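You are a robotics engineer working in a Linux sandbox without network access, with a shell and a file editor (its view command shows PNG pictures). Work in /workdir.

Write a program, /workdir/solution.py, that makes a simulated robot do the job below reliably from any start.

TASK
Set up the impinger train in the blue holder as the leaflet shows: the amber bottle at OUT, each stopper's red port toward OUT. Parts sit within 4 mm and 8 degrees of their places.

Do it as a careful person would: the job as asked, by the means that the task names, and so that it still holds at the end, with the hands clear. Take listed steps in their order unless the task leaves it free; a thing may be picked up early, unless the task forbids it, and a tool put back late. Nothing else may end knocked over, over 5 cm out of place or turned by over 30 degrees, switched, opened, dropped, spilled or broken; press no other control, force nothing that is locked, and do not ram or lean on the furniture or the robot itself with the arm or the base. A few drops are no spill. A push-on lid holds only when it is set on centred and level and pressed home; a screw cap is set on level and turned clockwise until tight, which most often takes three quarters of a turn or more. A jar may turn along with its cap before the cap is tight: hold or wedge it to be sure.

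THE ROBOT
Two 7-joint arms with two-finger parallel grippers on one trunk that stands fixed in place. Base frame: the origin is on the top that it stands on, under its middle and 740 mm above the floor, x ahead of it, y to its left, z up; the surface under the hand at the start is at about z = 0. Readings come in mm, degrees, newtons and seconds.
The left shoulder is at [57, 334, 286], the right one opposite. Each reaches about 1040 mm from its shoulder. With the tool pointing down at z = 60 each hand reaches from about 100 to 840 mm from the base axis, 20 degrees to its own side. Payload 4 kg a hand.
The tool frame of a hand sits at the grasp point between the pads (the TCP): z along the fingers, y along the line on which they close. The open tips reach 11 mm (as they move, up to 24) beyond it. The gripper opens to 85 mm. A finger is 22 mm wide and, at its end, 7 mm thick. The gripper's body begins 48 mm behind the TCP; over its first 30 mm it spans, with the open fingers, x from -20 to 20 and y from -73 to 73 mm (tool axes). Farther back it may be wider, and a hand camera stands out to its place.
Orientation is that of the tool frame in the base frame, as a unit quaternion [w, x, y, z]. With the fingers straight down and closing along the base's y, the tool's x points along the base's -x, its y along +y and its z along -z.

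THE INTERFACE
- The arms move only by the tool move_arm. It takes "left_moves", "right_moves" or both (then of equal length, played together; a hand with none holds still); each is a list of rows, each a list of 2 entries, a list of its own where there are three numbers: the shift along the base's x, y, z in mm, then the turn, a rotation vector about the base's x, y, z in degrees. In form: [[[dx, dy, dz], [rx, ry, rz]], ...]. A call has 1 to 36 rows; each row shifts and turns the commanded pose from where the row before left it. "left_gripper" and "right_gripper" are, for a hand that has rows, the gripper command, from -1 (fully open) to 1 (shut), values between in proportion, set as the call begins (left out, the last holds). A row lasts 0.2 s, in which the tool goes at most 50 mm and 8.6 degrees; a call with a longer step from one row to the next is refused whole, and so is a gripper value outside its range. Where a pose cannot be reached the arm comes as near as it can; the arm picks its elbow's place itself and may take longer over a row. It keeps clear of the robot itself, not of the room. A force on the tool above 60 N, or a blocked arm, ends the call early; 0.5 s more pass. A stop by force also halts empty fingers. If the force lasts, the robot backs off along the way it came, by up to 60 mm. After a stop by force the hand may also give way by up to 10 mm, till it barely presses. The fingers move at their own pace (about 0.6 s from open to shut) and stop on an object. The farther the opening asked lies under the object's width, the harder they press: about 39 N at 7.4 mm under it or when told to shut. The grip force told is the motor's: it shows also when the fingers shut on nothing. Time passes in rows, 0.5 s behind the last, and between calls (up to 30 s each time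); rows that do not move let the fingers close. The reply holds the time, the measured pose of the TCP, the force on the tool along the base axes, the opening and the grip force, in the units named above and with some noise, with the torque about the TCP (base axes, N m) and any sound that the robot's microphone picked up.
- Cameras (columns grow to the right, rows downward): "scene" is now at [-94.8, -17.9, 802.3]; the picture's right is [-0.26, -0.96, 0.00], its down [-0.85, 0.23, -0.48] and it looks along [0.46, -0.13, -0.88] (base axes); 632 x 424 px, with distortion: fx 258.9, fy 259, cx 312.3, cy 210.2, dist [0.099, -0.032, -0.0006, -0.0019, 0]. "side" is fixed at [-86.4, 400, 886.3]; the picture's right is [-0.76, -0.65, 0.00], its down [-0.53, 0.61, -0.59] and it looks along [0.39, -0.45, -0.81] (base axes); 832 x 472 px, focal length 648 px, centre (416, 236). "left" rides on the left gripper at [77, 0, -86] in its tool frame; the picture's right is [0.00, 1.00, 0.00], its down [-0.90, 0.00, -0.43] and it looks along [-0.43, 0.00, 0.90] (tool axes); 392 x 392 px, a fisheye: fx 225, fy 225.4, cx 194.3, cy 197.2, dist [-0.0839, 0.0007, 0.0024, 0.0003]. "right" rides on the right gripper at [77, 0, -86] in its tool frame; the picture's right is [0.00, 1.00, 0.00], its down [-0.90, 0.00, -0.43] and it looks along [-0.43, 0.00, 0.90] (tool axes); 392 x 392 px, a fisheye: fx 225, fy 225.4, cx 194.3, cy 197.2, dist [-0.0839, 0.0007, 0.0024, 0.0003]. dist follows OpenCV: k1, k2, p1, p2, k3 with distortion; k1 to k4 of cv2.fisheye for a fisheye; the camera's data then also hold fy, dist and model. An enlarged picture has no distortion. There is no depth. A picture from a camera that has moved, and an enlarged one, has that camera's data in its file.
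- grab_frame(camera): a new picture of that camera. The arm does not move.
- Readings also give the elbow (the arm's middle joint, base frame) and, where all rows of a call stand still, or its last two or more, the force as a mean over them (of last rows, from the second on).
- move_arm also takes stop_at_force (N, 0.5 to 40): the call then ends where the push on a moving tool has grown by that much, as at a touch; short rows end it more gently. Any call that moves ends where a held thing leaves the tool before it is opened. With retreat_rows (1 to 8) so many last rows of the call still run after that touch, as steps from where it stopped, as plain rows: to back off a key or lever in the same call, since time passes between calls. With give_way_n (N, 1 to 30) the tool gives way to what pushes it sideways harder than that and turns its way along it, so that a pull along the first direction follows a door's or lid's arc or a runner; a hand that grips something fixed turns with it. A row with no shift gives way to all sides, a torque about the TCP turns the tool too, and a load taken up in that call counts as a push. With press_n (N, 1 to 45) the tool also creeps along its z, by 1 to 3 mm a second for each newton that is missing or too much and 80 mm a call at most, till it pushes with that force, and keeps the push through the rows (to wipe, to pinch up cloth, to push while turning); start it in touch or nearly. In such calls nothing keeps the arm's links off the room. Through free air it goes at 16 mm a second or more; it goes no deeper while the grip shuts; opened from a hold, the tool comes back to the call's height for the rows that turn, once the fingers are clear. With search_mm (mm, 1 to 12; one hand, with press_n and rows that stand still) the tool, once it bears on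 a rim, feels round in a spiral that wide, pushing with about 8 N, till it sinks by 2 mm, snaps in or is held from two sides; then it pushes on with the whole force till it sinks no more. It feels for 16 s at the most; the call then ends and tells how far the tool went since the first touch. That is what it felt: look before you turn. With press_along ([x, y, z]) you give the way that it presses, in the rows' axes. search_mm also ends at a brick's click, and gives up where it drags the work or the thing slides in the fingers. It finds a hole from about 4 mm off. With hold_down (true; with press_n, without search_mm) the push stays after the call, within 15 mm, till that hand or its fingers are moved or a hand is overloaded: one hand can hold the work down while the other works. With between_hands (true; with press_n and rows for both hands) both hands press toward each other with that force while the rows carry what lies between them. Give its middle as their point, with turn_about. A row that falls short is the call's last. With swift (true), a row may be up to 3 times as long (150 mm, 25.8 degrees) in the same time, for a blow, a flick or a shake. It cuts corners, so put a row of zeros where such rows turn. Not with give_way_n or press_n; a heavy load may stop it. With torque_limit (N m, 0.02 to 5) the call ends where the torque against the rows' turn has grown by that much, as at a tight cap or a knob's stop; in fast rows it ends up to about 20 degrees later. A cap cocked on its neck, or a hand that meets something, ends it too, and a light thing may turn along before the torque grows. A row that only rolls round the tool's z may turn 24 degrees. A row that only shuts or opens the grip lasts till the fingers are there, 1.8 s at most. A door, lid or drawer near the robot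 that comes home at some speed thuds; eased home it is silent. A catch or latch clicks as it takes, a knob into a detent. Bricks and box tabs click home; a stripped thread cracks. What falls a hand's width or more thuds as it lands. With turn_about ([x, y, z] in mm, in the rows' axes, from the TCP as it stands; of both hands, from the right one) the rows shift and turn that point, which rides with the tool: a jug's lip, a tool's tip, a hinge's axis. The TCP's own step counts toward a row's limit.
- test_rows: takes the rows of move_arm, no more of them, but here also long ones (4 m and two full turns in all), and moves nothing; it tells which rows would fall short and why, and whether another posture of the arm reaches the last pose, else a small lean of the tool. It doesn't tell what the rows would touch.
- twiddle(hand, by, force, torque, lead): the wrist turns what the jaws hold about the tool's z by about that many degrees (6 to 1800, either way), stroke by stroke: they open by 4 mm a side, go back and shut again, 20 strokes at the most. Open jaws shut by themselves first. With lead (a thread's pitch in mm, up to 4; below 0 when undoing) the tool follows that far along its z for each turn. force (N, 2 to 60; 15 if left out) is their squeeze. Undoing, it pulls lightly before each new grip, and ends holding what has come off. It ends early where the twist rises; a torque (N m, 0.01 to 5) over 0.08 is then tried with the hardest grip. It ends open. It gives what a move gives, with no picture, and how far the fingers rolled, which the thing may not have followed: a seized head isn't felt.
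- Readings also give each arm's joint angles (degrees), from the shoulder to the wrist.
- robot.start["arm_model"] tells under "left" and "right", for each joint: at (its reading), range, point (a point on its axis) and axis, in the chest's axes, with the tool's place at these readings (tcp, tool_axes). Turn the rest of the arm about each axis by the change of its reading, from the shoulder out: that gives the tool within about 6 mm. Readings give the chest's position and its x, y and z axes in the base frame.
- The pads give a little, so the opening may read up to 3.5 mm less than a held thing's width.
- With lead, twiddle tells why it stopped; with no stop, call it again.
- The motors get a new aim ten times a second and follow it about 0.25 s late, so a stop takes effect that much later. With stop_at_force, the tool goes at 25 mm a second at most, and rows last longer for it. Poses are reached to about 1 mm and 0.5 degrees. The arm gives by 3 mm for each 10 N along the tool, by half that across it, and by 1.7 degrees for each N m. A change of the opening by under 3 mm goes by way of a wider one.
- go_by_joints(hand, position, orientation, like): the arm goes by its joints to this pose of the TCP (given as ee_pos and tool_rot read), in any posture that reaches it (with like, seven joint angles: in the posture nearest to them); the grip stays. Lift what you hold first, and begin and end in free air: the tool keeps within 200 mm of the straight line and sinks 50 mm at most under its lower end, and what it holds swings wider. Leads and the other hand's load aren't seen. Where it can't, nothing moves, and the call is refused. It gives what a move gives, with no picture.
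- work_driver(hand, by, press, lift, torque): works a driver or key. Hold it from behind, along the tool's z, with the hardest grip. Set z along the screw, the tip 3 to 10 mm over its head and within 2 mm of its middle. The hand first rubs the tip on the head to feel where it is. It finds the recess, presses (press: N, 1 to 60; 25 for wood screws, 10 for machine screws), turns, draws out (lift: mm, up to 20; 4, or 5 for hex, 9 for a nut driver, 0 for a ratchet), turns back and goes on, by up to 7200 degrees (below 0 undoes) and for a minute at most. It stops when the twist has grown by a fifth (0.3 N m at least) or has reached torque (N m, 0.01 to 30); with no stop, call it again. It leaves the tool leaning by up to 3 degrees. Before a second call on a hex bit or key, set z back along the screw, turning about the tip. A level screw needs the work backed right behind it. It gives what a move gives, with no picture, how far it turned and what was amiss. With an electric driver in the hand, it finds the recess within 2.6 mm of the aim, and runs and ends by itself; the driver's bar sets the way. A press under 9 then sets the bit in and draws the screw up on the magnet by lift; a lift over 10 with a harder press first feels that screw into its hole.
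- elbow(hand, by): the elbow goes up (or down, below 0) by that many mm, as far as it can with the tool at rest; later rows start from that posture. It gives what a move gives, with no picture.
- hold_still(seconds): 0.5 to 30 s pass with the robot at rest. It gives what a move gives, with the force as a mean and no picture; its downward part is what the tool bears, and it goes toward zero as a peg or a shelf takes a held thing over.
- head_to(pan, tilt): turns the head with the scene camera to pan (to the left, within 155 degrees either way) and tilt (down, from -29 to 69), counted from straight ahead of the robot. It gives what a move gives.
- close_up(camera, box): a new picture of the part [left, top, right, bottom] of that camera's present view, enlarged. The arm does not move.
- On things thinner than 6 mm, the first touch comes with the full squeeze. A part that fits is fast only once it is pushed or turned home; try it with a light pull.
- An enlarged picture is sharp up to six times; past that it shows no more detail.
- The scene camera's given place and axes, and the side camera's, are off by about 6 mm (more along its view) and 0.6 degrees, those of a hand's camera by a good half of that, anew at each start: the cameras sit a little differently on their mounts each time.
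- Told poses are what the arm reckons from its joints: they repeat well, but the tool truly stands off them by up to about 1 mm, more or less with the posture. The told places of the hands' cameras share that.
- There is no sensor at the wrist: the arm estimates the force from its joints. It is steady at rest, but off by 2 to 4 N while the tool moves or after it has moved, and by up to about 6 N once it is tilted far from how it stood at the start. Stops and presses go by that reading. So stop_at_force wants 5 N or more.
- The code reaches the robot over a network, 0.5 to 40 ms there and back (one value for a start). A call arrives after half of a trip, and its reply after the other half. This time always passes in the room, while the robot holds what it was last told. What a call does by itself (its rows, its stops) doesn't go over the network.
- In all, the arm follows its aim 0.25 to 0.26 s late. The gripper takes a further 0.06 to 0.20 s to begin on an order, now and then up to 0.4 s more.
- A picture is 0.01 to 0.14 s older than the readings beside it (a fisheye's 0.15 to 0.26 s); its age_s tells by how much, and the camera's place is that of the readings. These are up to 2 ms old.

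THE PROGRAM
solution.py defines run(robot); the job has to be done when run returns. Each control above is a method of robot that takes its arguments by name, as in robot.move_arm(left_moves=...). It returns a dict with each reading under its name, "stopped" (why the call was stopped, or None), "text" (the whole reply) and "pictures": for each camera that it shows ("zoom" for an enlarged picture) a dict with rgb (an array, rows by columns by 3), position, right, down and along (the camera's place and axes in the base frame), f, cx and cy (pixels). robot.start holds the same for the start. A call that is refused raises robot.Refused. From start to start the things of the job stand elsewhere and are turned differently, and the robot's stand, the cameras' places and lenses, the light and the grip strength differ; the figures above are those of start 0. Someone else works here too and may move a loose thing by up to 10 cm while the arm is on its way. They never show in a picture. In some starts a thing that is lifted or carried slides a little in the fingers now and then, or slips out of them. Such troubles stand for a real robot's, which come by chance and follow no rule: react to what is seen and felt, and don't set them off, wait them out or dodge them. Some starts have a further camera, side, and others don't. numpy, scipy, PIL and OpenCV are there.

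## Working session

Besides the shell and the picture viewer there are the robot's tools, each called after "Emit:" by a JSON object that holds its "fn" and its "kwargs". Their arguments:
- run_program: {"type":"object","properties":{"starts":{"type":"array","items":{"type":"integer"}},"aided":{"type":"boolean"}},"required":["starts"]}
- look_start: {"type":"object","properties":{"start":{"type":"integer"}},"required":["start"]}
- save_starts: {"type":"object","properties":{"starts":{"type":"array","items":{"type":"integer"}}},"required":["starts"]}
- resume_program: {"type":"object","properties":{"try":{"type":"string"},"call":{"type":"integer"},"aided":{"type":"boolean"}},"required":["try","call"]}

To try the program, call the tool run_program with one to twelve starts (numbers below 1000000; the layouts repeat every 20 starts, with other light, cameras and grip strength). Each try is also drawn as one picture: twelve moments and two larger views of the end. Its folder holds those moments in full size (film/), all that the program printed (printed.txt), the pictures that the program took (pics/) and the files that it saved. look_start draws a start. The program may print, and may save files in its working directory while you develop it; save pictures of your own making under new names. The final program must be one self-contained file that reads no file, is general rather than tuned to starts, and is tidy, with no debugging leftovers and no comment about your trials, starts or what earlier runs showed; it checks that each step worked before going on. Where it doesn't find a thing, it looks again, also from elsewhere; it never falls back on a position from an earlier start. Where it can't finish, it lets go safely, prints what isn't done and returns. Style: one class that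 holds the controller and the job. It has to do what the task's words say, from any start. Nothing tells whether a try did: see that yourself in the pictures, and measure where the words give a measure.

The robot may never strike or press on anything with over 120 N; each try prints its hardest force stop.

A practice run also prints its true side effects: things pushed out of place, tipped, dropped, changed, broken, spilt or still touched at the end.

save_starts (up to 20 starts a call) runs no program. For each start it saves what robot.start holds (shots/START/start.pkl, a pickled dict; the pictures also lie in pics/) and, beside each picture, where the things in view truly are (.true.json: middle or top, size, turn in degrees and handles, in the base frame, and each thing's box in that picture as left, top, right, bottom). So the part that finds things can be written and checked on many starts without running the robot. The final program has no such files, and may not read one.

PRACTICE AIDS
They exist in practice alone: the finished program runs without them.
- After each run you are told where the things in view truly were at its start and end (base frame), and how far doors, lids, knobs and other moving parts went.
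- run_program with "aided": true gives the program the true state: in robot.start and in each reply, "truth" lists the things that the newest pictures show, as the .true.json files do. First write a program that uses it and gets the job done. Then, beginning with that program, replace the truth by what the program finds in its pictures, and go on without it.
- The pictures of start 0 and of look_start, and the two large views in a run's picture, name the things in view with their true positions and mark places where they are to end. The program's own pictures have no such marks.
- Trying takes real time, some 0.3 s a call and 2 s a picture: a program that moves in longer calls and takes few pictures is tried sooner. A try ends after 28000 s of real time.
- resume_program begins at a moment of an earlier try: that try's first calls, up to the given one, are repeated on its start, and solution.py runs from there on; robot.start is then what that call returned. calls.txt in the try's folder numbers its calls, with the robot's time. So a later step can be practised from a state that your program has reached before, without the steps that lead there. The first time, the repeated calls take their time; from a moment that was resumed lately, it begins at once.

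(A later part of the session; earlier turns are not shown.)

```bash
cd /workdir; cp -r src src_v7; sed -n 292,562p src/e_job.py
```

```text
    def sight(self, pic, part, reach, freedom, turns=((0, 0, 0),)):
        """Measures such a part; returns how well it shows.

        The turns are tried first. They and the freedom count about level axes, x along a part that lies.
        """
        level = shift(*mark_of(part)) @ turn(bearing(part.pose[:3, 2]) * Z)
        form, frame = seen_as(part.kind, part.pose), inverse(part.pose) @ level
        guesses = [level @ turn(z * Z) @ turn((x, y, 0)) @ inverse(frame) for x, y, z in turns]
        part.pose, score = locate(pic, form, guesses, frame, (reach, reach, 0), freedom, self.screen(part))
        part.pose = shift(*on_level(pic, project(pic, mark_of(part)), level[2, 3]) - mark_of(part)) @ part.pose
        return score

    def tell_ends(self, part):
        """Settles from a close picture which way round a part lies."""
        pic, mark, fits = self.portrait(part), shift(*mark_of(part)), []
        for pose in (part.pose, mark @ turn(180 * Z) @ inverse(mark) @ part.pose):
            part.pose = pose
            score = self.sight(pic, part, 4, *leeway(part))
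            if part.kind is BARB:
                score += agreement(shrunk(pic, 0.4), BARB_TIPS, part.pose, 0.5)
            fits.append((score, part.pose))
        part.pose = max(fits, key=lambda fit: fit[0])[1]

    # ------------------------------------------------------------ what stands where

    def seated(self, until=None):
        """The parts of the train as it stands now, or as it will stand when a slot's turn has come."""
        return without([slot.part for slot in self.slots if slot.done or until and slot.number < until.number], None)

    def solids(self, fixed, skip=(), until=None):
        """The parts, and with fixed the robot's own columns, as solids in the base frame."""
        sure = [part for part in self.loose if part.score > 0.42 or part.kind.colour and part.pose[2, 2] > 0.9]
        parts = without(sure + self.seated(until), *skip)
        return ROBOT * fixed + [solid(*apply(part.pose, [s.start, s.start + s.long * s.axes[2]]), max(s.radii))
                                for part in parts for s in part.kind.form.solids]

    def obstacles(self, skip=(), fixed=True, until=None):
        """A function that gives, for each tool pose, how far its balls stay from everything."""
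        solids = self.solids(fixed, skip, until)
        starts, axes = np.array([[s.start, s.axes[2]] for s in solids]).reshape(-1, 2, 3).transpose(1, 0, 2)
        halves, radii = np.array([[s.long / 2, max(s.radii)] for s in solids]).reshape(-1, 2).T
        middles, spans = starts + halves[:, None] * axes, (60 + halves + radii)[:, None]
        boxes = [(inverse(thing.pose @ thing.kind.middle), thing.kind.half) for thing in self.fixtures]

        def gaps(poses, balls):
            points = ball_points(poses, balls)
            gap = points[..., 2] + 8
            for into, half in boxes:
                gap = np.minimum(gap, outside(abs(apply(into, points)) - half))
            points = points.reshape(-1, 3)
            close = ((middles > points.min(0) - spans) & (middles < points.max(0) + spans)).all(1)
            if close.any():
                along = points @ axes[close].T - (middles * axes)[close].sum(1)
                squared = (points ** 2).sum(1)[:, None] - 2 * points @ middles[close].T + (middles[close] ** 2).sum(1)
                side = np.sqrt(np.maximum(squared - along ** 2, 0)) - radii[close]
                away = outside(np.stack([side, abs(along) - halves[close]], -1))
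                gap = np.minimum(gap, away.min(1).reshape(gap.shape))
            return (gap - balls[:, 3]).min(1)
        return gaps

    def prepare(self):
        """Takes both hands out of the way and calibrates their cameras."""
        for hand in HANDS:
            self.switch_to(hand)
            self.rise(400 - self.order[2, 3], 40)
        for hand in sorted(HANDS, key=lambda hand: -self.now[f"{hand}_ee_pos"][1] * HANDS[hand]):
            self.switch_to(hand)
            self.by_joints(self.parking())
        for hand in HANDS:
            self.use(hand)
            self.calibrate()

    def head_on(self, point, radius):
        self.call("head_to", pan=float(bearing(point + 90 * X)), tilt=60)
        self.frame("scene")
        return self.look(point, radius, "scene")

    def find_station(self):
        """Finds the holder, its OUT end and the fixed things around it."""
        for x, y in ((300, -200), (300, 150), (300, -500), (300, 450), (550, -300), (550, 300)):
            holder = holder_in(self.head_on(np.array([x, y, HOLDER_TOP]), 300))
            if holder is not None:
                break
        else:
            raise RuntimeError("the blue holder is not in sight")
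        pic = self.head_on(holder[:3, 3], 190)
        holder = next(pose for pose in (holder_in(pic), holder) if pose is not None)
        self.holder = SimpleNamespace(kind=HOLDER, pose=holder)
        self.fixtures = [self.holder]
        for what, guess, radius, reach in ((LEAFLET, shift(0, 200), 380, 140), (PLATE, shift(200), 230, 100)):
            pic_of = self.look(apply(holder @ guess @ what.middle, (0, 0, what.half[2])), radius, "scene")
            pose = spot(pic_of, what.form, holder @ guess, reach, range(-14, 15, 2), 4)
            if pose is not None or what is LEAFLET:
                self.fixtures.append(SimpleNamespace(kind=what, pose=holder @ guess if pose is None else pose))
        self.fixtures.append(SimpleNamespace(kind=WALL, pose=holder))
        top = apply(holder, HOLDER_TOP * Z)
        for tips in (260, 330):
            exact = holder_in(self.look(top, 150)) if self.go_over(top, tips) else None
            if exact is not None:
                break
        else:
            raise RuntimeError("the hand's camera does not show the holder")
        exact = exact if exact[:3, 0] @ holder[:3, 0] > 0 else exact @ turn(180 * Z)
        for thing in self.fixtures:
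            thing.pose = shift(*(exact - holder)[:3, 3]) @ thing.pose
        self.holder.pose = exact if shows_arrow(pic, holder) else exact @ turn(180 * Z)
        self.slots = train(self.holder)
        for slot in self.slots:
            if slot.kind is not TUBE:
                slot.part = SimpleNamespace(kind=FITTED if slot.kind is STOPPER else slot.kind, pose=self.target(slot))

    def note(self, pic, close, fallen):
        """Enters the loose parts in a picture into the map; a close one overrules what was seen before."""
        gaps, fingers = self.obstacles(self.loose), self.screen()

        def in_sight(point, eye):
            ray = point + np.arange(2, min(eye[2] - point[2], 260), 6)[:, None] * (eye - point) / (eye - point)[2]
            return (length((point - self.holder.pose[:3, 3])[:2]) < 700 and not fingers(point[None], eye)[0]
                    and gaps(np.eye(4)[None], np.pad(ray, ((0, 0), (0, 1))))[0] > 0)

        for old in self.loose * close:
            if in_full(pic, old.kind, old.pose) and in_sight(mark_of(old), pic.eye):
                pose = resting_fit(pic, old.kind, old.pose, 1.5, fingers)
                old.score = min(old.score, agreement(pic, seen_as(old.kind, pose), pose, 1.5, fingers))
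        settled = without(KINDS, *[slot.kind for slot in self.slots if not slot.done])
        finds = detect(pic, without(KINDS, *settled), in_sight, fingers, fallen)
        for part in finds:
            rivals = [old for old in self.loose if overlap(part, old)]
            part.misses = max([old.misses for old in rivals if old.kind is part.kind], default=0)
            if all(part.score + 0.25 * (close and old.kind is part.kind) > old.score for old in rivals):
                self.loose = without(self.loose, *rivals) + [part]
        self.loose = [part for part in self.loose if part.score > 0.3 + 0.3 * any(part.kind is k for k in settled)]
        return [part for part in self.loose if any(part is find for find in finds)]

    def scan(self, point, again):
        """Looks for loose parts around a point of the table."""
        if self.go_over(point, 290):
            self.note(self.look(point, 165), again, again)

    def survey(self, wanted=None):
        """Looks over the table around the holder, from other places each time, until the wanted kind shows."""
        again = self.surveys > 0
        aside = (0, 110, 55, 165)[self.surveys % 4]
        self.surveys += 1
        lanes = np.arange(-440 - 220 * again, 441 + 220 * again, 220) + aside + self.holder.pose[1, 3]
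        reaches = np.arange(115 - aside / 2, 620 + 100 * again, 215)
        cells = [np.array([x, y, 20]) for i, y in enumerate(lanes) for x in reaches[::(-1) ** i]]
        leaflets = [inverse(thing.pose) for thing in self.fixtures if thing.kind is LEAFLET]
        for cell in cells[::1 if self.hand == "right" else -1]:
            covered = any(abs(x) < 120 and y > 100 for x, y, _ in (apply(into, cell) for into in leaflets))
            away = cell - self.holder.pose[:3, 3]
            if not covered and length(away) < 640 and away[0] < 380:
                self.attempt(self.scan, cell, again)
            if any(part.kind is wanted and part.score > 0.5 and not part.misses for part in self.loose):
                return
        tubes = np.array([part.pose[:3, 3] for part in self.loose if part.kind is TUBE and part.pose[2, 2] > 0.9])
        tubes = tubes[length(tubes - np.median(tubes, 0)) < 90] if len(tubes) else tubes
        if len(tubes) > 1 and not any(thing.kind is RACK for thing in self.fixtures):
            along = np.linalg.svd(tubes - tubes.mean(0))[2][0]
            self.fixtures.append(SimpleNamespace(kind=RACK, pose=shift(*tubes.mean(0)[:2]) @ turn(bearing(along) * Z)))

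    def doubt(self, part):
        """A cost for trusting a find that is faint, far from the holder or has been missed before."""
        away = length((part.pose - self.holder.pose)[:2, 3])
        return 1500 * max(0, 0.55 - part.score) + 5 * max(0, away - 480) + 150 * part.misses

    def seek(self, slot):
        """A loose part for a slot, seen afresh from above."""
        if self.lost is not None:
            place, self.lost = self.lost, None
            self.scan(np.append(place[:2], 15), True)
        while True:
            parts = [part for part in self.loose if part.kind is slot.kind and part.misses < 3 * self.surveys]
            if not parts:
                if self.surveys == SURVEYS:
                    raise RuntimeError(f"no {slot.kind.name} is in sight")
                self.survey(slot.kind)
                continue
            parts = sorted(parts, key=self.doubt)[:4]
            part = self.revisit(min(parts, key=lambda p: min(self.plan(p, slot).cost, 500) + self.doubt(p)), slot)
            if part:
                return part

    def revisit(self, part, slot):
        """Looks at a part afresh from above, if need be twice; gives it as it stands now, or None if it is gone."""
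        point, way = mark_of(part), self.plan(part, slot)
        like = way.hand and (way.hand, part.pose @ way.grasp)
        for aside in (0, 70)[:1 + (part.score > 0.38)]:
            away = aside * unit((point - self.holder.pose[:3, 3]) * [1, 1, 0])
            if self.go_over(point + away, 215 + 0.4 * point[2], 60, like):
                finds = self.note(self.look(point, 125), True, slot.tries > 1 or part.pose[2, 2] < 0.9)
                finds = [find for find in finds if find.kind is slot.kind]
                if finds:
                    part = min(finds, key=lambda find: length(mark_of(find) - point) - 300 * find.score)
                    if part.pose[2, 2] < 0.9:
                        self.tell_ends(part)
                    return part
        self.loose = without(self.loose, part)
        return None

    # ------------------------------------------------------------ planning

    def skew(self, part):
        """By how much a seated part has to turn to point toward OUT."""
        return wrap(bearing(self.holder.pose[:3, 0]) - bearing(part.pose[:3, 0]))

    def target(self, slot):
        """Where a slot's part belongs. Going in there, it also draws a slightly skewed stopper straight."""
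        mouths = np.array([apply(below.part.pose @ turn(np.clip(self.skew(below.part), -6, 6) * Z), socket)
                           for below, socket in slot.sockets])
        way = bearing(mouths[1] - mouths[0] if len(mouths) > 1 else self.holder.pose[:3, 0])
        return shift(*mouths.mean(0) - slot.depth * Z) @ turn(way * Z)

    def strain(self, hand, tools, width, gaps, rise):
        """How awkward and how tight it is to get to each of these tool poses, and up from there."""
        top = max(rise + 30, 200 - tools[:, 2, 3].min())
        slack = posture(hand, np.array([tools, shift(z=top / 2) @ tools, shift(z=top) @ tools]))[1].min(0)
        fit = (slack > 0) & (lean_of(tools) < STEEPEST + 4)
        costs = np.where(fit, 4 * np.maximum(0, 12 - slack), np.inf)
        for pose in self.shunned[hand]:
            costs += 150 * (length((tools - pose)[:, :3, 3]) < 70) * (tools[:, :3, 2] @ pose[:3, 2] > 0.97)
        if fit.any():
            tools = tools[fit]
            steps = tools, shift(z=5) @ tools, shift(z=25) @ tools, tools @ shift(z=-25), tools @ shift(z=-50)
            room = gaps(np.vstack(steps), tool_balls(width)).reshape(len(steps), -1)
            costs[fit] += np.where(room.min(0) > 0.3, 2 * np.maximum(0, 8 - room[1:].min(0)) ** 2, np.inf)
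        return costs

    def way_in(self, hand, slot, grasp, width, gaps):
        """The cost of the best turn about its axis with which a part, held so, goes into its slot, and that turn.

        It favours a wrist in mid range and a camera on the OUT side, where the train is not built yet.
        """
        spins = np.array([turn(angle * Z) for angle in range(0, 360, slot.kind.period)])
        tools = self.target(slot) @ spins @ grasp
        costs = self.strain(hand, tools, round(width) + RELEASE, gaps, slot.depth)
        costs += abs(posture(hand, tools)[0][:, 6]) / 15 + 8 * (1 - tools[:, :3, 0] @ self.holder.pose[:3, 0])
        return costs.min(), spins[costs.argmin()]

    def plan(self, part, slot, later=False):
        """The best hand and grasp to take a part to its slot, or to a free spot if none leads there.

        With later, the part is taken only when the slot's turn has come.
        """
        gaps, at_slot = self.obstacles([part], until=slot if later else None), self.obstacles([part], until=slot)
        ways = grasps(part.kind, part.pose)
        tools = np.array([part.pose @ way.grasp for way in ways]).reshape(-1, 4, 4)
        rng = np.random.default_rng(slot.tries)
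        options = []
        for hand in HANDS:
            reach = sum(length((thing.pose[:3, 3] - shoulder(hand))[:2]) for thing in (part, self.holder))
            extra = reach / 25 + 10 * (hand != self.hand)
            options += [(way.cost + extra + 25 * part.misses * rng.random(), hand, way)
                        for way, slack in zip(ways, posture(hand, tools)[1]) if slack > 0]
        best = SimpleNamespace(cost=np.inf, hand=None)
        for cost, hand, way in sorted(options, key=lambda option: option[0]):
            if cost >= best.cost:
                break
            cost += self.strain(hand, (part.pose @ way.grasp)[None], way.width + OPENING, gaps, slot.depth)[0]
            if cost < best.cost:
                cost += min(self.way_in(hand, slot, way.grasp, way.width, at_slot)[0], DETOUR + 3 * lean_of(way.grasp))
                if cost < best.cost:
                    best = SimpleNamespace(**{**vars(way), "cost": cost, "hand": hand})
        return best

    def free_spot(self, slot):
        """A resting pose beside the holder for the held part, from which it can be taken to its slot."""
        held, gaps = self.held, self.obstacles()
        lying = held.kind.rests[1][0]
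        lying = lying @ turn((bearing(-lying[2]) - bearing(held.pose[2])) * (held.kind is not BEND) * Z)
        stances = [lying] if held.kind is TUBE else [np.eye(4), lying]
```

```bash
cd /workdir; cat src/a_geometry.py src/b_vision.py
```

```text
"""Builds the impinger train in the blue holder.

Lengths are in mm, angles in degrees; a pose is a 4 x 4 matrix. Every part is found by fitting
its outline to the hand cameras' pictures, and is put in by feel.
"""
from contextlib import suppress
from functools import lru_cache
from types import SimpleNamespace

import cv2
import numpy as np
from scipy import ndimage
from scipy.spatial.transform import Rotation

X, Y, Z = np.eye(3)
HANDS = {"left": 1, "right": -1}


# ---------------------------------------------------------------- poses

def shift(x=0.0, y=0.0, z=0.0):
    pose = np.eye(4)
    pose[:3, 3] = x, y, z
    return pose


def turn(vector):
    pose = np.eye(4)
    pose[:3, :3] = cv2.Rodrigues(np.radians(np.asarray(vector, float)))[0]
    return pose


def turn_of(pose):
    return Rotation.from_matrix(pose[:3, :3]).as_rotvec(degrees=True)


def placed(pose, point):
    """The pose's orientation at another point."""
    moved = pose.copy()
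    moved[:3, 3] = point
    return moved


def rigid(axes, point):
    """The pose at a point whose axes come nearest to these columns."""
    left, _, right = np.linalg.svd(axes)
    pose = shift(*point)
    pose[:3, :3] = left @ right
    return pose


def inverse(pose):
    return np.linalg.inv(pose)


def between(start, end, share):
    point = (1 - share) * start[:3, 3] + share * end[:3, 3]
    return rigid((turn(share * turn_of(end @ inverse(start))) @ start)[:3, :3], point)


def straight(start, end):
    return [between(start, end, share) for share in np.linspace(0, 1, 12)]


def apart(a, b):
    """How far two poses differ, a degree counting as 2 mm."""
    return max(length((a - b)[:3, 3]), 2 * length(turn_of(a @ inverse(b))))


def apply(pose, points):
    return np.asarray(points, float) @ pose[:3, :3].T + pose[:3, 3]


def length(vectors):
    return np.linalg.norm(vectors, axis=-1)


def unit(vectors):
    return vectors / (length(vectors)[..., None] + 1e-12)


def bearing(vector):
    return np.degrees(np.arctan2(vector[..., 1], vector[..., 0]))


def angle_between(a, b):
    return np.degrees(np.arccos(np.clip(unit(a) @ unit(b), -1, 1)))


def wrap(angle):
    return (angle + 180) % 360 - 180


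def grid(*axes):
    return np.stack(np.meshgrid(*axes, indexing="ij"), -1)


# ---------------------------------------------------------------- shapes

def solid(start, end, radius, end_radius=None, rims=(True, True), corners=0):
    """A cone, cylinder or prism; rims says which of its ends show as an edge."""
    start, end = np.array(start, float), np.array(end, float)
    axis = unit(end - start)
    u = X if abs(axis[2]) > 0.999 else Y
    return SimpleNamespace(start=start, axes=np.array([u, np.cross(axis, u), axis]), long=length(end - start),
                           radii=(radius, radius if end_radius is None else end_radius), rims=rims, corners=corners)


def lathe(profile, x=0.0):
    """The solids of an upright turned profile of (height, radius)."""
    return [solid((x, 0, z0), (x, 0, z1), r0, r1, rims=(i == 0 or profile[i - 1][0] == z0, True))
            for i, ((z0, r0), (z1, r1)) in enumerate(zip(profile, profile[1:])) if z1 > z0]


def ring(centre, radius):
    angles = np.linspace(0, 2 * np.pi, 49)
    return np.asarray(centre) + radius * (np.outer(np.cos(angles), X) + np.outer(np.sin(angles), Y))


def shape(solids=(), lines=(), details=(), clear=False):
    """What a camera can see of a thing: solids, and further edges as chains of points.

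    The details are edges that show only from close by, but also through all solids except the first.
    """
    lines = [np.array(line, float) for line in lines]
    for s in solids:
        angles = np.linspace(0, 2 * np.pi, (s.corners or 48) + 1)
        spokes = np.outer(np.cos(angles), s.axes[0]) + np.outer(np.sin(angles), s.axes[1])
        s.ends = [s.start + along * s.axes[2] + r * spokes for along, r in zip((0, s.long), s.radii)]
        lines += [end for end, shown in zip(s.ends, s.rims) if shown]
        lines += [np.array(pair) for pair in zip(*s.ends)][:s.corners]
    return SimpleNamespace(solids=solids, lines=lines, details=details, opaque=() if clear else solids, samples={})


def bend_shape():
    solids, arc = [solid((-12, 0, 34), (12, 0, 34), 6.1)], np.radians([0, 22.5, 45, 67.5, 90])
    for side in (-1, 1):
        spine = [(side * 22.5, 0, 1.5)] + [(side * (11.5 + 11 * np.cos(a)), 0, 23 + 11 * np.sin(a)) for a in arc]
        solids += lathe(STEM[:2], side * 22.5)
        solids += [solid(a, b, 3.5, rims=(False, False)) for a, b in zip(spine, spine[1:])]
    return shape(solids, details=[ring((side * 22.5, 0, 14), 3.5) for side in (-1, 1)])


def rests(form, tipped, period=360, spins=(0,)):
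    """The poses in which a part rests on the table when it is tipped by this turn."""
    poses = [turn(yaw * Z) @ turn(tipped) @ turn(spin * Z) for yaw in range(0, period, 15) for spin in spins]
    corners = np.vstack([end for s in form.solids for end in s.ends])
    return [shift(z=-apply(pose, corners)[:, 2].min()) @ pose for pose in poses]


def kind(name, colour, form, width, tips, period, lying):
    """A kind of part. Its first solid has the colour; the fingers hold it over this width with their tips
    at this height. It looks the same after a turn by period, and lying lists how it may lie."""
    mark = form.solids[0].start + form.solids[0].long / 2 * form.solids[0].axes[2]
    return SimpleNamespace(name=name, colour=colour, form=form, mark=mark, width=width, tips=tips, period=period,
                           rests=[rests(form, 0 * Z, period)] + [rests(form, *way) for way in lying])


PITCH, PORT, PLUG, HOLDER_TOP, FLOOR = 62, 8.5, 12, 43, 6
STEM = [(0, 2.5), (1.5, 3.5), (14, 3.5)]
BOTTLE, BAND, MOUTH = lathe([(0, 18), (100, 18)]), ring((0, 0, 86), 18), ring((0, 0, 100), 15.5)
BOTTLE_SIDE = shape(BOTTLE, [BAND] + [ring((0, 0, z), 18) for z in (32, 47, 62, 77)])
CORK = lathe([(24, 7), (40, 7)], PORT) + lathe([(0, 13.5), (1.5, 15), (12, 15), (12, 19), (23.4, 19)])
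TUBE_HEAD = shape(lathe([(100, 7), (116, 7)]), [ring((0, 0, 116), 5.1)])
TUBE_SHAPE = shape(TUBE_HEAD.solids + lathe([(0, 1.2), (4, 3), (100, 3)]), [ring((0, 0, 116), 5.1)])
STOPPER_SHAPE = shape(CORK, [ring((PORT, 0, 40), 5.1), ring((-PORT, 0, 24), 3.4)])
FITTED_SHAPE = shape(CORK + lathe([(24, 7), (40, 7)], -PORT), [ring((x, 0, 40), 5.1) for x in (-PORT, PORT)])
FILTER_SHAPE = shape(lathe([(20, 11.4), (34.1, 11.4), (37.1, 3), (46, 3)]) + lathe(STEM + [(20, 11.4)]))
BARB_SHAPE = shape([solid((0, 0, 14), (0, 0, 29), 8.08, corners=6)] + lathe(STEM)
                   + lathe([(29, 3.4), (41, 3.4), (45.5, 2.4)]))
BARB_TIPS = shape([solid(0 * Z, 1.5 * Z, 2.5, 3.5, (True, False)), solid(41 * Z, 45.5 * Z, 3.4, 2.4, (False, True))])

CLEAR = kind("clear bottle", None, shape(BOTTLE, [BAND], [MOUTH], clear=True), 36, 64, 15, [(90 * Y, 360)])
AMBER = kind("amber bottle", "amber", shape(BOTTLE, [], [BAND, MOUTH]), 36, 64, 15, [(90 * Y, 360)])
STOPPER = kind("stopper", "red", STOPPER_SHAPE, 38, 12, 360,
               [(tip * Y, 360, range(0, 360, 45)) for tip in (90, 69)] + [(-142 * Y, 360)])
FITTED = kind("stopper with its dip tube", "red", FITTED_SHAPE, 38, 13, 360, [])
TUBE = kind("dip tube", "green", TUBE_SHAPE, 14, 102, 15, [(87.6 * Y, 360)])
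BEND = kind("glass bend", "yellow", bend_shape(), 12, 23, 180, [(85.5 * X, 360)])
FILTER = kind("inlet filter", "black", FILTER_SHAPE, 22.5, 17, 15, [(90 * Y, 360)])
BARB = kind("hose barb", "yellow", BARB_SHAPE, 16, 15.5, 60, [(90 * Y, 360, (15,))])
KINDS = (CLEAR, AMBER, STOPPER, TUBE, BEND, FILTER, BARB)
TUBE.rests[0] = [shift(z=6)]


# ---------------------------------------------------------------- pictures

# Each colour's hue, how far the hue may stray, and its least saturation.
HUES = {"red": (357, 14, 0.33), "yellow": (44, 13, 0.5), "amber": (19, 19, 0.42), "green": (140, 35, 0.3),
        "blue": (217, 16, 0.36), "purple": (280, 30, 0.25)}


def picture(rgb, pose, focal, centre):
    return SimpleNamespace(rgb=rgb, pose=pose, eye=pose[:3, 3], focal=focal, centre=np.array(centre, float), maps={})


def camera_pose(data):
    return rigid(np.stack([data["right"], data["down"], data["along"]], 1), data["position"])


def shrunk(pic, factor):
    if factor >= 1:
        return pic
    rgb = cv2.resize(pic.rgb, None, fx=factor, fy=factor, interpolation=cv2.INTER_AREA)
    return picture(rgb, pic.pose, pic.focal * factor, (pic.centre + 0.5) * factor - 0.5)


def project(pic, points):
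    seen = (points - pic.eye) @ pic.pose[:3, :3]
    return pic.focal * seen[..., :2] / np.maximum(seen[..., 2:], 1e-3) + pic.centre


def on_level(pic, pixel, height):
    """The point at this height that a pixel shows."""
    ray = pic.pose[:3, :3] @ np.append((pixel - pic.centre) / pic.focal, 1)
    return pic.eye + ray * (height - pic.eye[2]) / ray[2]


def scale_at(pic, point):
    """Pixels to the mm."""
    return pic.focal / max((point - pic.eye) @ pic.pose[:3, 2], 1)


def within(pic, pixels, border=2):
    return ((pixels >= border) & (pixels <= np.array(pic.rgb.shape[1::-1]) - 1 - border)).all(-1)


def sample(image, pixels):
    pixels = pixels.astype(np.float32)
    return cv2.remap(image, pixels[..., 0], pixels[..., 1], cv2.INTER_LINEAR, borderMode=cv2.BORDER_REPLICATE)


def tones(pic):
    if "tones" not in pic.maps:
        pic.maps["tones"] = np.sqrt(cv2.GaussianBlur(pic.rgb.astype(np.float32), (0, 0), 0.8) + 4)
    return pic.maps["tones"]


def edge_field(pic, blur):
    """How surely an edge runs through each pixel, with its direction as a doubled angle."""
    if blur not in pic.maps:
        gx, gy = cv2.Sobel(tones(pic), -1, 1, 0) / 8, cv2.Sobel(tones(pic), -1, 0, 1) / 8
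        power = (gx * gx + gy * gy).sum(2)
        field = np.dstack([(gx * gx - gy * gy).sum(2), (2 * gx * gy).sum(2)]) / (power + 0.12 ** 2)[..., None]
        pic.maps[blur] = cv2.GaussianBlur(field, (0, 0), blur)
    return pic.maps[blur]


def doubled(normals):
    return np.stack([normals[:, 0] ** 2 - normals[:, 1] ** 2, 2 * normals[:, 0] * normals[:, 1]], 1)


def tint(pic, colour):
    """The pixels that have one of the parts' colours."""
    if colour not in pic.maps:
        hue, saturation, value = cv2.split(cv2.cvtColor(pic.rgb.astype(np.float32) / 255, cv2.COLOR_RGB2HSV))
        if colour == "black":
            scale = scale_at(pic, on_level(pic, np.array(value.shape[::-1]) / 2, 25))
            ground = cv2.medianBlur(pic.rgb.max(2), 2 * round(np.clip(40 * scale, 10, 120)) + 1) / 255
            mask = (value < 0.66 * ground) & (saturation < 0.35)
        else:
            middle, spread, least = HUES[colour]
            mask = (abs(wrap(hue - middle)) < spread) & (saturation > least) & (value > 0.06)
        if colour == "yellow":
            mask |= (abs(hue - 52) < 12) & (saturation > 0.26) & (value > 0.94)  # brass glints
        pic.maps[colour] = mask
    return pic.maps[colour]


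# ---------------------------------------------------------------- fitting outlines

def hidden(solids, points, eye):
    """Which points have a solid between them and the eye."""
    ahead = points[:, None] + unit(eye - points)[:, None] * np.geomspace(0.7, 110, 22)[:, None]
    covered = np.zeros(len(points), bool)
    for s in solids:
        local = (ahead - s.start) @ s.axes.T
        share = local[..., 2] / s.long
        radius = (s.radii[0] + share * (s.radii[1] - s.radii[0])) * (0.87 if s.corners else 1) - 0.15
        covered |= ((abs(share - 0.5) < 0.498) & (local[..., 0] ** 2 + local[..., 1] ** 2 < radius ** 2)).any(1)
    return covered


def spread_along(lines, step):
    points, tangents = [np.zeros((0, 3))], [np.zeros((0, 3))]
    for line in lines:
        run = np.append(0, np.cumsum(length(np.diff(line, axis=0))))
        count = max(1, round(run[-1] / step))
        at = (np.arange(count) + 0.5) * run[-1] / count
        piece = np.searchsorted(run, at) - 1
        tangents.append(unit(line[piece + 1] - line[piece]))
        points.append(line[piece] + tangents[-1] * (at - run[piece])[:, None])
    return np.vstack(points), np.vstack(tangents)


def flanks(solids, eye):
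    """The lines along which round solids turn away from the eye."""
    for s in solids:
        x, y, z = s.axes @ (eye - s.start)
        radius = s.radii[0] + z / s.long * (s.radii[1] - s.radii[0])
        if not s.corners and abs(radius) < np.hypot(x, y):
            for side in (-1, 1):
                angle = np.arctan2(y, x) + side * np.arccos(radius / np.hypot(x, y))
                spoke = np.cos(angle) * s.axes[0] + np.sin(angle) * s.axes[1]
                yield np.array([s.start + s.radii[0] * spoke, s.start + s.long * s.axes[2] + s.radii[1] * spoke])


def outline(pic, form, pose, step, screen=None):
    """The edges that a thing at this pose shows, a step apart: points, pixels, pixel normals and weights."""
    eye = apply(inverse(pose), pic.eye)
    if step not in form.samples:
        form.samples[step] = spread_along(form.lines, step), spread_along(form.details if step < 1.5 else [], step)
    lines, details = form.samples[step]
    points, tangents = map(np.vstack, zip(details, lines, spread_along(flanks(form.solids, eye), step)))
    shown = ~hidden(form.opaque, points, eye)
    shown[:len(details[0])] = ~hidden(form.opaque[:1], details[0], eye)
    points, tangents = apply(pose, points[shown]), tangents[shown] @ pose[:3, :3].T
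    pixels = project(pic, points)
    shown = within(pic, pixels)
    if screen is not None:
        shown &= ~screen(points, pic.eye)
    points, tangents, pixels = points[shown], tangents[shown], pixels[shown]
    run = unit(project(pic, points + 0.1 * tangents) - pixels)
    weights = length(np.cross(tangents, unit(points - pic.eye)))
    return points, pixels, np.stack([run[:, 1], -run[:, 0]], 1), weights


def nearest_edges(pic, pixels, normals, reach):
    """How far along each normal the picture's edge lies, and how strong it is."""
    offsets = np.arange(-reach - 1, reach + 1.01, 0.25)
    across = pixels[:, None] + offsets[:, None] * normals[:, None]
    sideways = normals[:, None, ::-1] * [1, -1]
    profile = sum(sample(tones(pic), across + k * sideways) for k in (-1, 0, 1)) / 3
    slope = 4 * length(ndimage.gaussian_filter1d(profile, 2, axis=1, order=1, mode="nearest"))
    before, here, after = slope[:, :-2], slope[:, 1:-1], slope[:, 2:]
    merit = np.sqrt(here) * ((here >= before) & (here > after)) * np.exp(-(offsets[1:-1] / reach) ** 2)
    best = np.arange(len(pixels)), merit.argmax(1)
    finer = 0.5 * (before - after)[best] / np.minimum((before - 2 * here + after)[best], -1e-9)
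    return offsets[1:-1][best[1]] + 0.25 * np.clip(finer, -1, 1), here[best] * (merit[best] > 0)


def align(views, pose, frame, freedom, reaches=(5, 3, 2, 1.5), step=1.0, screen=None):
    """Moves a thing until its outline lies on the edges in the views, given as (picture, shape).

    freedom holds how far it may likely be off: three shifts and three turns about the frame's axes.
    """
    prior = 1 / np.maximum(freedom, 1e-4) ** 2
    change = np.zeros(6)
    moved = pose
    for reach in reaches:
        rows, gaps, trust = [np.zeros((0, 6))], [[]], [[]]
        for pic, form in views:
            points, pixels, normals, weights = outline(pic, form, moved, step, screen)
            if len(points):
                gap, strength = nearest_edges(pic, pixels, normals, reach)
                pull = np.stack([((project(pic, points + 0.01 * axis) - pixels) * normals).sum(1) * 100
                                 for axis in frame[:3, :3].T], 1)
                arms = apply(inverse(frame), points) - change[:3]
                rows.append(np.hstack([pull, np.radians(np.cross(arms, pull))]))
                gaps.append(gap)
                trust.append(weights * strength ** 2 / (strength ** 2 + 0.15 ** 2))
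        rows, gaps, trust = np.vstack(rows), np.concatenate(gaps), np.concatenate(trust)
        delta = np.zeros(6)
        for width in (reach, reach / 2, reach / 3, reach / 3):
            weights = trust / (1 + ((gaps - rows @ delta) / width) ** 2) ** 2
            delta = np.linalg.solve(rows.T @ (weights[:, None] * rows) + np.diag(prior),
                                    rows.T @ (weights * gaps) - prior * change)
        change += delta
        moved = frame @ placed(turn(change[3:]), change[:3]) @ inverse(frame) @ pose
    return rigid(moved[:3, :3], moved[:3, 3])


def agreement(pic, form, pose, step=1.0, screen=None):
    """The share of a thing's outline that the picture bears out, 0 to 1."""
    _, pixels, normals, weights = outline(pic, form, pose, step, screen)
    if len(pixels) < 8:
        return 0.0
    gap, strength = nearest_edges(pic, pixels, normals, 2)
    field = unit(sample(edge_field(pic, 0.6), (pixels + gap[:, None] * normals)[None])[0])
    along = np.clip((field * doubled(normals)).sum(1), 0, 1) ** 2
    merit = along * np.exp(-0.5 * gap ** 2) * strength ** 2 / (strength ** 2 + 0.08 ** 2)
    return float(weights @ merit / weights.sum())


def best_shift(views, pose, shifts, step, screen=None, blur=1.0):
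    """The pose, moved by that one of the shifts which lays its outline best on the edges, with its merit."""
    merit, total = np.zeros(len(shifts)), 1e-6
    for pic, form in views:
        points, _, normals, weights = outline(pic, form, pose, step, screen)
        if len(points) >= 8:
            field = sample(edge_field(pic, blur), project(pic, points + shifts[:, None]))
            merit += field.reshape(len(shifts), -1) @ (doubled(normals) * weights[:, None]).ravel()
            total += weights.sum()
    return merit.max() / total, shift(*shifts[merit.argmax()]) @ pose


def shifts_within(reach, step):
    """A grid of shifts within a reach along x, y and z."""
    counts = np.ceil(np.divide(reach, step)).astype(int)
    return grid(*[np.arange(-n, n + 1) for n in counts]).reshape(-1, 3) * np.asarray(step, float)


def locate(pic, form, guesses, frame, reach, freedom, screen):
    """Finds a thing in a close picture near one of the guessed poses; gives its pose and a score.

    The frame rides on the thing, which may be off by a reach along its axes.
    """
    coarse = shrunk(pic, 2.2 / scale_at(pic, (guesses[0] @ frame)[:3, 3]))
    shifts = shifts_within(reach, 0.6)
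    tries = [best_shift([(coarse, form)], pose, shifts @ (pose @ frame)[:3, :3].T, 1.2, screen) for pose in guesses]
    fits = []
    for _, pose in sorted(tries, key=lambda attempt: -attempt[0])[:5]:
        pose = align([(coarse, form)], pose, pose @ frame, freedom, (3, 2), 1.0, screen)
        pose = align([(pic, form)], pose, pose @ frame, np.multiply(freedom, 0.6), (4, 3, 2), 0.7, screen)
        fits.append((pose, agreement(coarse, form, pose, 1.0, screen)))
    return max(fits, key=lambda fit: fit[1])
```

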